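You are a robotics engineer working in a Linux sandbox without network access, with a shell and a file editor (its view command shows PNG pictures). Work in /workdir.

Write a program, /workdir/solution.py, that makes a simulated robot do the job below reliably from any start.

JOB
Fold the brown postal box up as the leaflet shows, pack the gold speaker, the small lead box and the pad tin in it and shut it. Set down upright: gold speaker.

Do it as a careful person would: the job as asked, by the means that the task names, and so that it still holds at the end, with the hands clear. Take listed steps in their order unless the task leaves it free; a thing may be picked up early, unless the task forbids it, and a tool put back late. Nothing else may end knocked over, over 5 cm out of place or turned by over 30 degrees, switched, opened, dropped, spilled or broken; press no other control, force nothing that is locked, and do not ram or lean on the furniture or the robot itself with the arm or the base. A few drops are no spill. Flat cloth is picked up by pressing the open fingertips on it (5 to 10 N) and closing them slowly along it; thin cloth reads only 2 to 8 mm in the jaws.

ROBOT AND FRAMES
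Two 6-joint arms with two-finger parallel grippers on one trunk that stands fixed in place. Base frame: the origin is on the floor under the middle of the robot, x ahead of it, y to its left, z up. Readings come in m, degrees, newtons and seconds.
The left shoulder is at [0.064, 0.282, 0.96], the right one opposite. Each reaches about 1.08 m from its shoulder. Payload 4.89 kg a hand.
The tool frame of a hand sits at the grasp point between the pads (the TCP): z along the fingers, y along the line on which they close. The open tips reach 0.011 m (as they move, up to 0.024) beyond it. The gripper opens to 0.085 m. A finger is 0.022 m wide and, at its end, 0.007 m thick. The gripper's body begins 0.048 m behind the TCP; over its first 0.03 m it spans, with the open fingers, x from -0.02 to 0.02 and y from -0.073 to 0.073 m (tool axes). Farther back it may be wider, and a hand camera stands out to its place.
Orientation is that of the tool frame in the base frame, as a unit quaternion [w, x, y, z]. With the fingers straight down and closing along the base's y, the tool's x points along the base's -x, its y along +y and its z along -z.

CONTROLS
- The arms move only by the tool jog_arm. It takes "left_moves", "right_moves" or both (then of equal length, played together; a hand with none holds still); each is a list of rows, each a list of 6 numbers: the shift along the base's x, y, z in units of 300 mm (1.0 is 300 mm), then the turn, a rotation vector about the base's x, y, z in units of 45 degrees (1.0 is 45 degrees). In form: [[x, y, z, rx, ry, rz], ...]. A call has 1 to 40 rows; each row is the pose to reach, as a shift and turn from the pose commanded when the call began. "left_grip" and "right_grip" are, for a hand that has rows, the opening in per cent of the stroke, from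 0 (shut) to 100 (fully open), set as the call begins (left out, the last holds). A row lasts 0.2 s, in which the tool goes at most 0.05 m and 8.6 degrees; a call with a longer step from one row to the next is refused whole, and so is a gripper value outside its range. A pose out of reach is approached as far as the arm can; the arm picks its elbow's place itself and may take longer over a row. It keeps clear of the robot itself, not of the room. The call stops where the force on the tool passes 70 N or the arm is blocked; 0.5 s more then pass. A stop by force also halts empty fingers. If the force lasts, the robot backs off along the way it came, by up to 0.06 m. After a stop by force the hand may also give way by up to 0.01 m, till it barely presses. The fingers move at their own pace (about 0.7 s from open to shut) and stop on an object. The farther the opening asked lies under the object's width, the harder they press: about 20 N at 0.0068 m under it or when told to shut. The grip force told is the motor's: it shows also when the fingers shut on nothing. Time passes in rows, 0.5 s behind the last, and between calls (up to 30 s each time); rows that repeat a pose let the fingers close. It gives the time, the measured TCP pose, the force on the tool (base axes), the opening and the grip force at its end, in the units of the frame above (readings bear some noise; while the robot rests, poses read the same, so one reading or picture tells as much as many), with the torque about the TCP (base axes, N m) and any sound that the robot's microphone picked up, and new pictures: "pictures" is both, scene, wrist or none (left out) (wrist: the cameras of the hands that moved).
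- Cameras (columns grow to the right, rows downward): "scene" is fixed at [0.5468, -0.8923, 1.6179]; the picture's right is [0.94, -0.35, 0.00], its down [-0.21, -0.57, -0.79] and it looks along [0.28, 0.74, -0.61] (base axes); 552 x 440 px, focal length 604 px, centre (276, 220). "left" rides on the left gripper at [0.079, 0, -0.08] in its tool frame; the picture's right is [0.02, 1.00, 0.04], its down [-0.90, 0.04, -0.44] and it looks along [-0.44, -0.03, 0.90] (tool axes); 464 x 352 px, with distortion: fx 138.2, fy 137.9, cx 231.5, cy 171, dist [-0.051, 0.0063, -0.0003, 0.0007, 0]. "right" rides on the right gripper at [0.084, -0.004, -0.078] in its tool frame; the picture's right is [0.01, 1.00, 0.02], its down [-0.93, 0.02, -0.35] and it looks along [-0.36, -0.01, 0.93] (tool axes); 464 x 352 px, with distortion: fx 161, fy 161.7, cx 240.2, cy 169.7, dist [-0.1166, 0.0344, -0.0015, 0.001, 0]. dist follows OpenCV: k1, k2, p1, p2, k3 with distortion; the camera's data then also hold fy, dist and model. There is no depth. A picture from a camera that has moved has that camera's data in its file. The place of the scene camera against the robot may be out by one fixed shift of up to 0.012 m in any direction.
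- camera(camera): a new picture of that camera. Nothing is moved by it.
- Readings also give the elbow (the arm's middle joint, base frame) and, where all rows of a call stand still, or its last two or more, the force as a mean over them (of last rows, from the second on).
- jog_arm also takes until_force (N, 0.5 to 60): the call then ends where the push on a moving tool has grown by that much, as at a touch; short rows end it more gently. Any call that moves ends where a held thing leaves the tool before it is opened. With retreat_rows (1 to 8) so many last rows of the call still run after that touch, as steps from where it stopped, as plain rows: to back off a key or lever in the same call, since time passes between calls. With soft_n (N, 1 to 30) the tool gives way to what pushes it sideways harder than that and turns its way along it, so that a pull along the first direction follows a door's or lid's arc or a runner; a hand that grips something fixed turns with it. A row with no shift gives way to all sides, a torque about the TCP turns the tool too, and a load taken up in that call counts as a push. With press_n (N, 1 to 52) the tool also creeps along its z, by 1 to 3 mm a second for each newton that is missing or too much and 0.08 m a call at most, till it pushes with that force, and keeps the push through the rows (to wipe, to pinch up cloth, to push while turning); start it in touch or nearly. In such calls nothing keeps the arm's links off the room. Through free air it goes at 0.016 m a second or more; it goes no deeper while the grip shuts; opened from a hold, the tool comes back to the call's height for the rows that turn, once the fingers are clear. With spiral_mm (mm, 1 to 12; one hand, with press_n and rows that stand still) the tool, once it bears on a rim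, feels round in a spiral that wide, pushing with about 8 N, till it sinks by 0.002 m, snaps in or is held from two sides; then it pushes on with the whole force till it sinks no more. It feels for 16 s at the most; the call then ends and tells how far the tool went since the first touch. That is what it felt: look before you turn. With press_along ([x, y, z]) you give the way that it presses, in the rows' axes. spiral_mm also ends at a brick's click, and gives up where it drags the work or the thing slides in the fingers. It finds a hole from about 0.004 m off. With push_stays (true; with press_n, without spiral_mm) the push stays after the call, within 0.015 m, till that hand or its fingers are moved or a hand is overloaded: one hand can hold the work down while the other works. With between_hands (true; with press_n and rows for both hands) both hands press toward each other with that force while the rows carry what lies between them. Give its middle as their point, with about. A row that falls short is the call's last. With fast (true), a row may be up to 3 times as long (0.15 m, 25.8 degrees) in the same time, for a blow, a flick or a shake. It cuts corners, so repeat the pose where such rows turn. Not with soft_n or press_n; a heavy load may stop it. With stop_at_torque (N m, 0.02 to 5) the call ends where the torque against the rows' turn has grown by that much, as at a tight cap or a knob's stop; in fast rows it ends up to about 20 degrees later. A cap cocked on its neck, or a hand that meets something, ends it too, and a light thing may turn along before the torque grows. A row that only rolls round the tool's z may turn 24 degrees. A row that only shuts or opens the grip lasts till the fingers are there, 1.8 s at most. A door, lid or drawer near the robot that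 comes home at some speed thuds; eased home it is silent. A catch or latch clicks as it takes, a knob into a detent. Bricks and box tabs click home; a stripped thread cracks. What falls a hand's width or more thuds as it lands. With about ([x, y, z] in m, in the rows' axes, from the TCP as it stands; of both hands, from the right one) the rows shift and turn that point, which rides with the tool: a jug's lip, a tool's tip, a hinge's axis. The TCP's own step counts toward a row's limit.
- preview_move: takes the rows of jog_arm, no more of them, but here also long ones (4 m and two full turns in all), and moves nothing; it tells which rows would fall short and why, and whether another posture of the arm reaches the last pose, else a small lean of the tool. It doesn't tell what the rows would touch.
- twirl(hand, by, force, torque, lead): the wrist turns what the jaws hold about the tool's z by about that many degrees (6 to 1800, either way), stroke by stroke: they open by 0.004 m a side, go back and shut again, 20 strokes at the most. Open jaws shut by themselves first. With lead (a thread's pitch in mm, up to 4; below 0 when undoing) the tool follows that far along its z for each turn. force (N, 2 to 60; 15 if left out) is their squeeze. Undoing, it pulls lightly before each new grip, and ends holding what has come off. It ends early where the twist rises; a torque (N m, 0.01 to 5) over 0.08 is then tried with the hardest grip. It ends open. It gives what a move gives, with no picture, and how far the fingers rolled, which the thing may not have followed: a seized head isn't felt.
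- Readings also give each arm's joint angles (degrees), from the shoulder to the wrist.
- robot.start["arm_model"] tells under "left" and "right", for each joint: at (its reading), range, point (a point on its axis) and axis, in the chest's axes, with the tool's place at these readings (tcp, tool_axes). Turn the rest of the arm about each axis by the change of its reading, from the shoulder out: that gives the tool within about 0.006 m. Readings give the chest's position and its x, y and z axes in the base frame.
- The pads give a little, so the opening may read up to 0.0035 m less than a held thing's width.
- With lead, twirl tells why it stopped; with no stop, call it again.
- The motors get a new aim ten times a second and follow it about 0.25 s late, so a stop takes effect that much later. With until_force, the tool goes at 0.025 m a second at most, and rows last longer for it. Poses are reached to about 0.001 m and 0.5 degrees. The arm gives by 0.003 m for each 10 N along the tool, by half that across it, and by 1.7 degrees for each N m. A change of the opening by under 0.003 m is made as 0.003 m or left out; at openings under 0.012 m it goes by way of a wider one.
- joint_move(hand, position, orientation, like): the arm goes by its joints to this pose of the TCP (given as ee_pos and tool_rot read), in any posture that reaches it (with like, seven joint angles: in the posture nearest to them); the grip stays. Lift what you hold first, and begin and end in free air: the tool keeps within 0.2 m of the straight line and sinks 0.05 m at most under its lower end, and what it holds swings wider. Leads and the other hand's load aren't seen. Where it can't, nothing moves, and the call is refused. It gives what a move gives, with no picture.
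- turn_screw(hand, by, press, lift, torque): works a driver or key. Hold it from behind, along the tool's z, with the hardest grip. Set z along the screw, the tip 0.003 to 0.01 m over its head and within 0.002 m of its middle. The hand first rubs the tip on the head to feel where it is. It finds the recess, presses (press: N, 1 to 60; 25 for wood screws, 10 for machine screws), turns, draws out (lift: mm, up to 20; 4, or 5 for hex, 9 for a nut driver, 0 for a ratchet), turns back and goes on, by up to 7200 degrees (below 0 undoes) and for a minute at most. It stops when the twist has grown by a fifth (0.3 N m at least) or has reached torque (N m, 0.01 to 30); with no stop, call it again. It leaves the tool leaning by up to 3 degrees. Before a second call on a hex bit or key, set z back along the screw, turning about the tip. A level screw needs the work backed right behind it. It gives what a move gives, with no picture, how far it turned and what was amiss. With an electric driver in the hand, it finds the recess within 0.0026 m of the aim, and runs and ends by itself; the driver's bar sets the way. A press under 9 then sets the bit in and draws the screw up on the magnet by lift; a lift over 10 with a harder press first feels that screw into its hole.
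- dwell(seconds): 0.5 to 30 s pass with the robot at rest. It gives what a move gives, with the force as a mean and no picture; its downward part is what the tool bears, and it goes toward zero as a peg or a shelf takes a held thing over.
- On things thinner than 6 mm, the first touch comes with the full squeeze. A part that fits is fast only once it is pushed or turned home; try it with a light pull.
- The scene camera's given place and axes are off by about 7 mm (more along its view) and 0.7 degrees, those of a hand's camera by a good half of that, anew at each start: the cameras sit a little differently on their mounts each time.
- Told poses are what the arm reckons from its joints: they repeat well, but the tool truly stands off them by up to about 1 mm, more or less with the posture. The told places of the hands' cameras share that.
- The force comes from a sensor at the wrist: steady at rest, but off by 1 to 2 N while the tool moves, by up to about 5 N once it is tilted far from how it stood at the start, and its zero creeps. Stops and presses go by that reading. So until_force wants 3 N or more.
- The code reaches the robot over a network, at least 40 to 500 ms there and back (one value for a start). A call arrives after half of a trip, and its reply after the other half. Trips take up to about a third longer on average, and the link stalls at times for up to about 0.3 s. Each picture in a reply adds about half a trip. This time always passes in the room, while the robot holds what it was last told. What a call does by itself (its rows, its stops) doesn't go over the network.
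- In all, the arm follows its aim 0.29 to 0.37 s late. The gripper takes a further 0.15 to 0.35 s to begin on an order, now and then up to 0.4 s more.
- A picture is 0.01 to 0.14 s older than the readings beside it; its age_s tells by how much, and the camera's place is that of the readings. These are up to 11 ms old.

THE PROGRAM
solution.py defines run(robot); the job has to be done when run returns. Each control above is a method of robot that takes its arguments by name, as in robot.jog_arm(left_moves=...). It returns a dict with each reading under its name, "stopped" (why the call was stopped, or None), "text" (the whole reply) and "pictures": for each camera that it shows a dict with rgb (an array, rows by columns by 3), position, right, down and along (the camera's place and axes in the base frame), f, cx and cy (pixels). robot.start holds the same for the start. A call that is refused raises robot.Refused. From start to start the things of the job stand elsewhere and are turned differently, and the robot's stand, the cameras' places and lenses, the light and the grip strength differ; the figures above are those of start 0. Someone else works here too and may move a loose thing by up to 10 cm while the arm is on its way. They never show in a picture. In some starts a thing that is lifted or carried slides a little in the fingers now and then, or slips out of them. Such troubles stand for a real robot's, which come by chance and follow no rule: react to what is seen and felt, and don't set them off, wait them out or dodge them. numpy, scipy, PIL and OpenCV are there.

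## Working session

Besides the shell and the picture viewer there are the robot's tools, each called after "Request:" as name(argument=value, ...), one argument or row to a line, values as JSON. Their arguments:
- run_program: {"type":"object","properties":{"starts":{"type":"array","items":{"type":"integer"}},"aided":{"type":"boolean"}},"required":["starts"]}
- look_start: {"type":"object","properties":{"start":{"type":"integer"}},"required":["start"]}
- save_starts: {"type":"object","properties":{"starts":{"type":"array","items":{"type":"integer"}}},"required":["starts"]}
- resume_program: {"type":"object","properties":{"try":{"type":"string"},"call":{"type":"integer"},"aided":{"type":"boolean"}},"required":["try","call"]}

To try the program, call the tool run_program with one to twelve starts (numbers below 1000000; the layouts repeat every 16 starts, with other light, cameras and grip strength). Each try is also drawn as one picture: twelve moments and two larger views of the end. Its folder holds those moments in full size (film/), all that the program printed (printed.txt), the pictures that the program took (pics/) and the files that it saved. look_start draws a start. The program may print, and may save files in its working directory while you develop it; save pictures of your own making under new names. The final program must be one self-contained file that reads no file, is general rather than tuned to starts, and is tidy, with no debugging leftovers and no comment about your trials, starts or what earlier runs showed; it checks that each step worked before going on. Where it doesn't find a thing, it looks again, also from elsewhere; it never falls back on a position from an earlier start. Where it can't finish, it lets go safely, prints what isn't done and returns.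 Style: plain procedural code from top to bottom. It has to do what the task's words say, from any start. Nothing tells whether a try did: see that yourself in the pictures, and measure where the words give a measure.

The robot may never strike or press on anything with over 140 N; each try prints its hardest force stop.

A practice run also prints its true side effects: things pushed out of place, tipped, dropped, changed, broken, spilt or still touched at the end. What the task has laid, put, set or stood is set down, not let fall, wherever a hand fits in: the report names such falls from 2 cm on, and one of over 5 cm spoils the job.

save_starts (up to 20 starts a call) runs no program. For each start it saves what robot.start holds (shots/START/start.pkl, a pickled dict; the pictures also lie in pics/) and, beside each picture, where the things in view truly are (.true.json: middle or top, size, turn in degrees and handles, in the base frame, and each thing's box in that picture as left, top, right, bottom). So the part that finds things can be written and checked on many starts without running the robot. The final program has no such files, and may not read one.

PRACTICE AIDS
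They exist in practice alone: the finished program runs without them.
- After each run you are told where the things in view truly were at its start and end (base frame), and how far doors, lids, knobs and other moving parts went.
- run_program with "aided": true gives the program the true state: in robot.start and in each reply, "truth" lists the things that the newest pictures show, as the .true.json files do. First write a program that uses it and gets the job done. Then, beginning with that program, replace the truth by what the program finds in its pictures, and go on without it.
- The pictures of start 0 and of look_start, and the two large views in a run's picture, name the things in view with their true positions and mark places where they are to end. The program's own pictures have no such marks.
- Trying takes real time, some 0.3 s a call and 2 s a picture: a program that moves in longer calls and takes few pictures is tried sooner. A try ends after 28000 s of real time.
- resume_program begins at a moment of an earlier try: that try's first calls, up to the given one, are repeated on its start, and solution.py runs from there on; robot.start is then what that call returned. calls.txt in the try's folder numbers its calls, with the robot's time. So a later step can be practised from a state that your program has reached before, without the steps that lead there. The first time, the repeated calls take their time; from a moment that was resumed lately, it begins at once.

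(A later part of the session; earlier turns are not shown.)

View /workdir/tmp/inside074b.png

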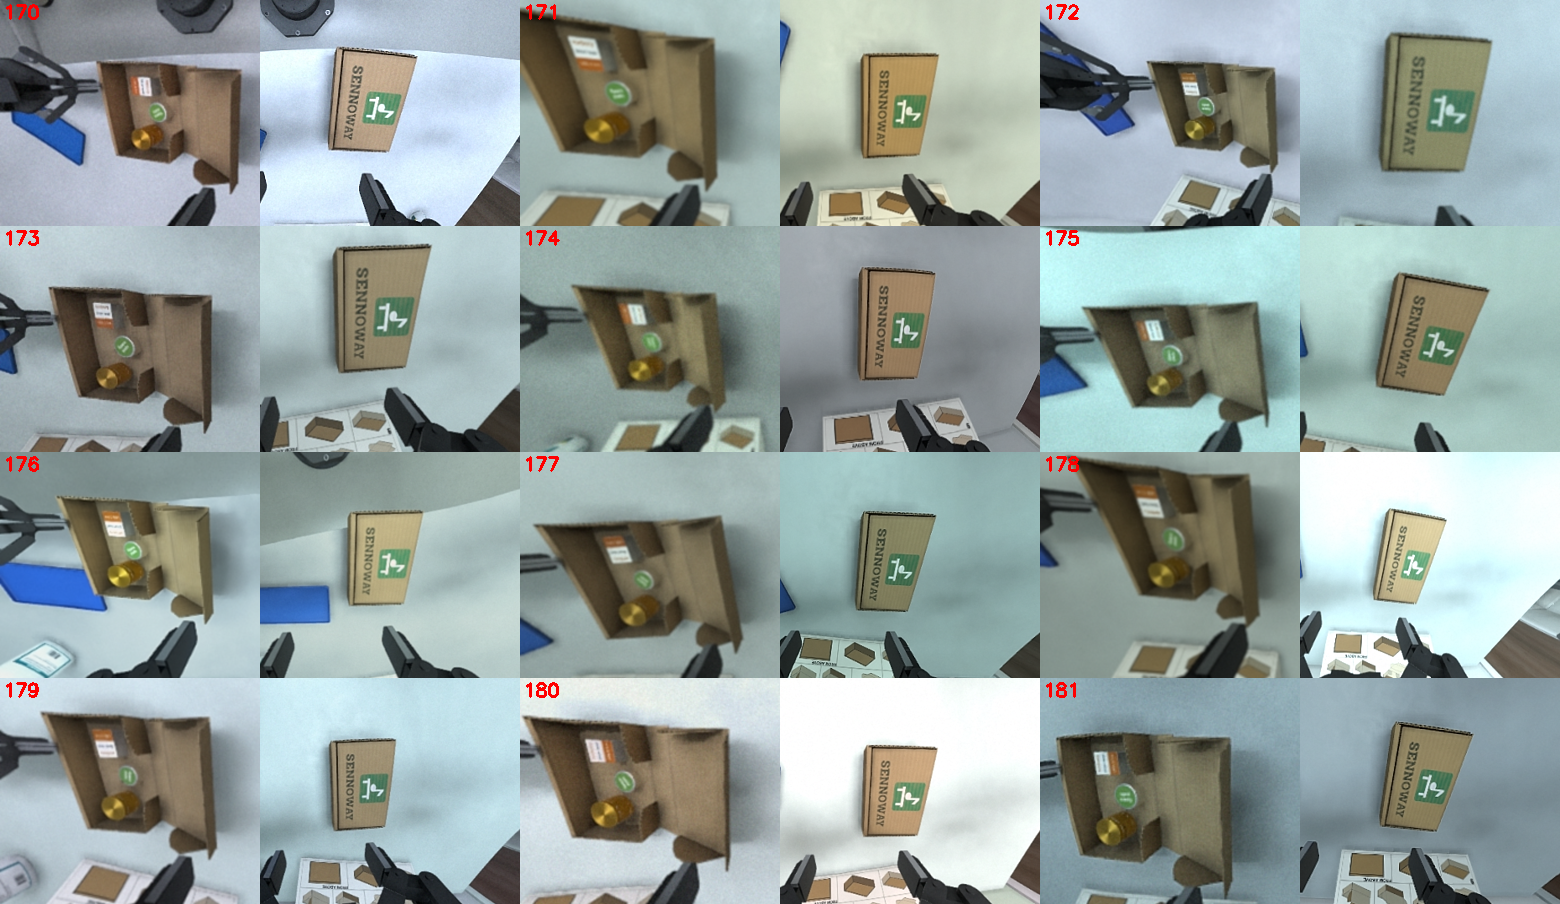

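```bash
cd /workdir && python3 - <<'E'
import glob,cv2,numpy as np
ims=[]
for f in sorted(glob.glob('runs/074_start179/pics/*.png'))[-16:-4]:
    im=cv2.resize(cv2.imread(f),None,fx=.82,fy=.82,interpolation=cv2.INTER_AREA)
    cv2.putText(im,f.split('/')[-1][:-4],(3,18),0,0.6,(0,0,255),2); ims.append(im)
cv2.imwrite('tmp/r179.png',np.vstack([np.hstack(ims[i:i+4]) for i in range(0,12,4)]))
E
```

```text
(no output)
```

View /workdir/tmp/r179.png

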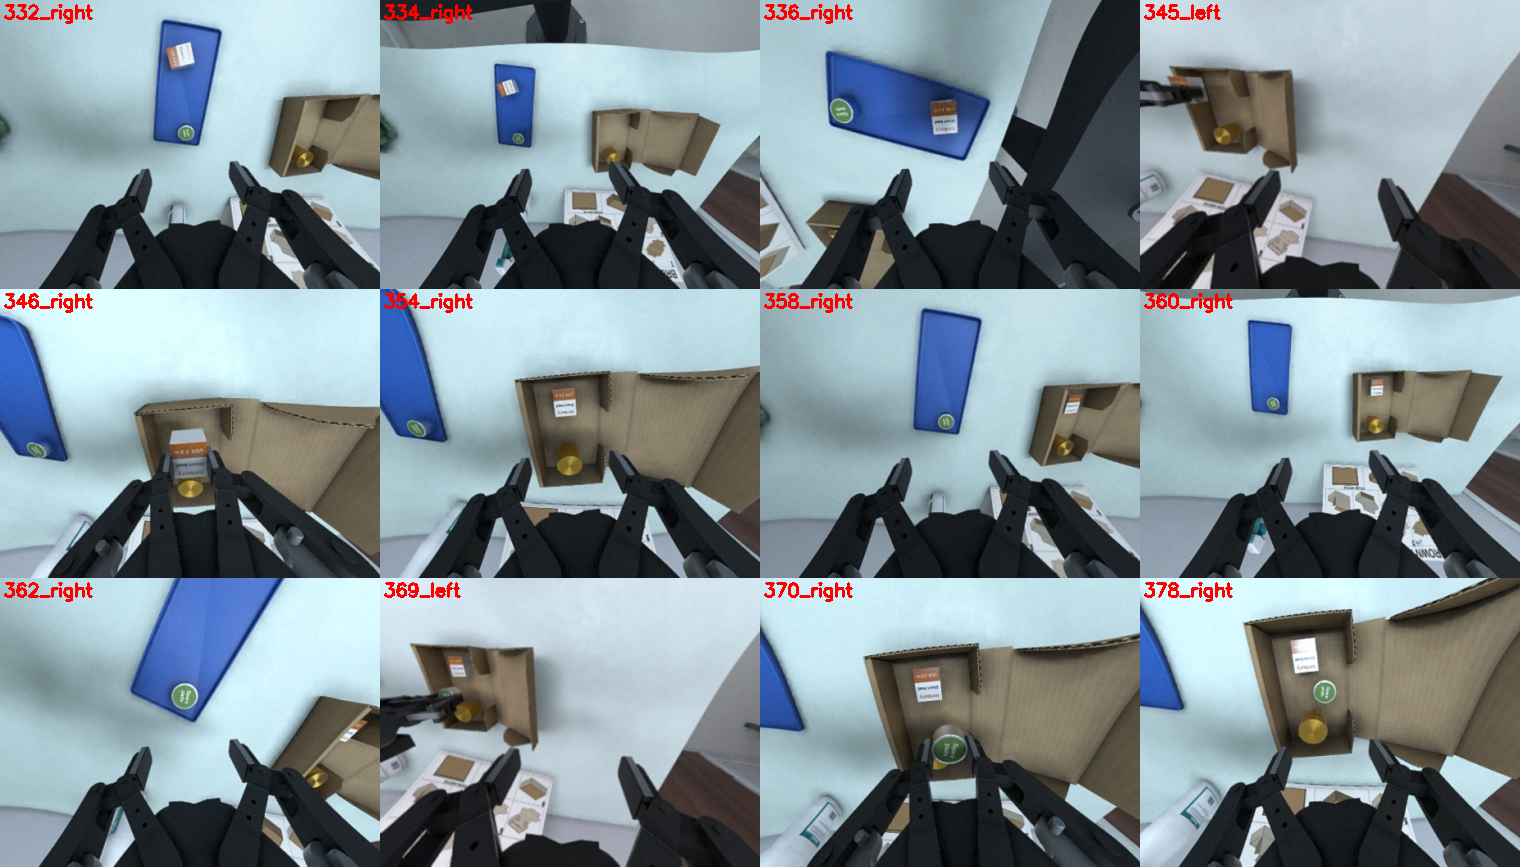

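```bash
cd /workdir && python3 - <<'E'
import glob,cv2,numpy as np
ims=[]
for f in sorted(glob.glob('runs/074_start179/pics/*.png'))[-23:-15]:
    im=cv2.resize(cv2.imread(f),None,fx=.82,fy=.82,interpolation=cv2.INTER_AREA)
    cv2.putText(im,f.split('/')[-1][:-4],(3,18),0,0.6,(0,0,255),2); ims.append(im)
cv2.imwrite('tmp/r179b.png',np.vstack([np.hstack(ims[i:i+4]) for i in range(0,8,4)]))
E
```

```text
(no output)
```

View /workdir/tmp/r179b.png

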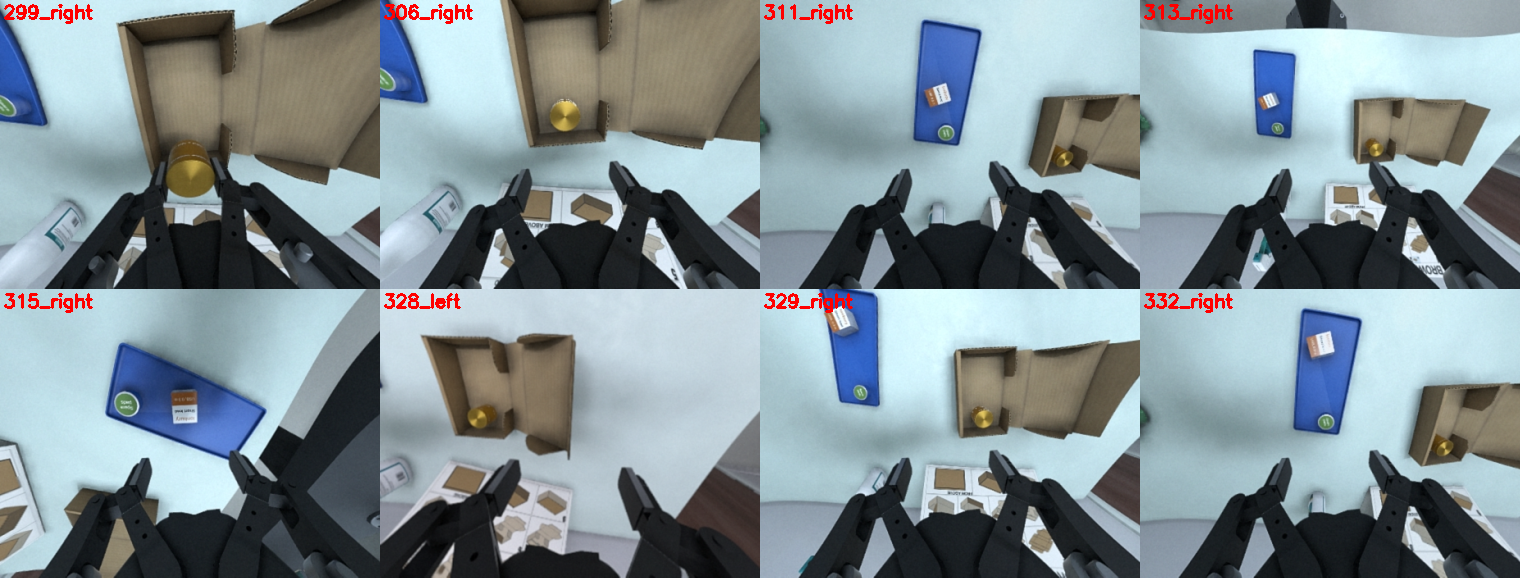

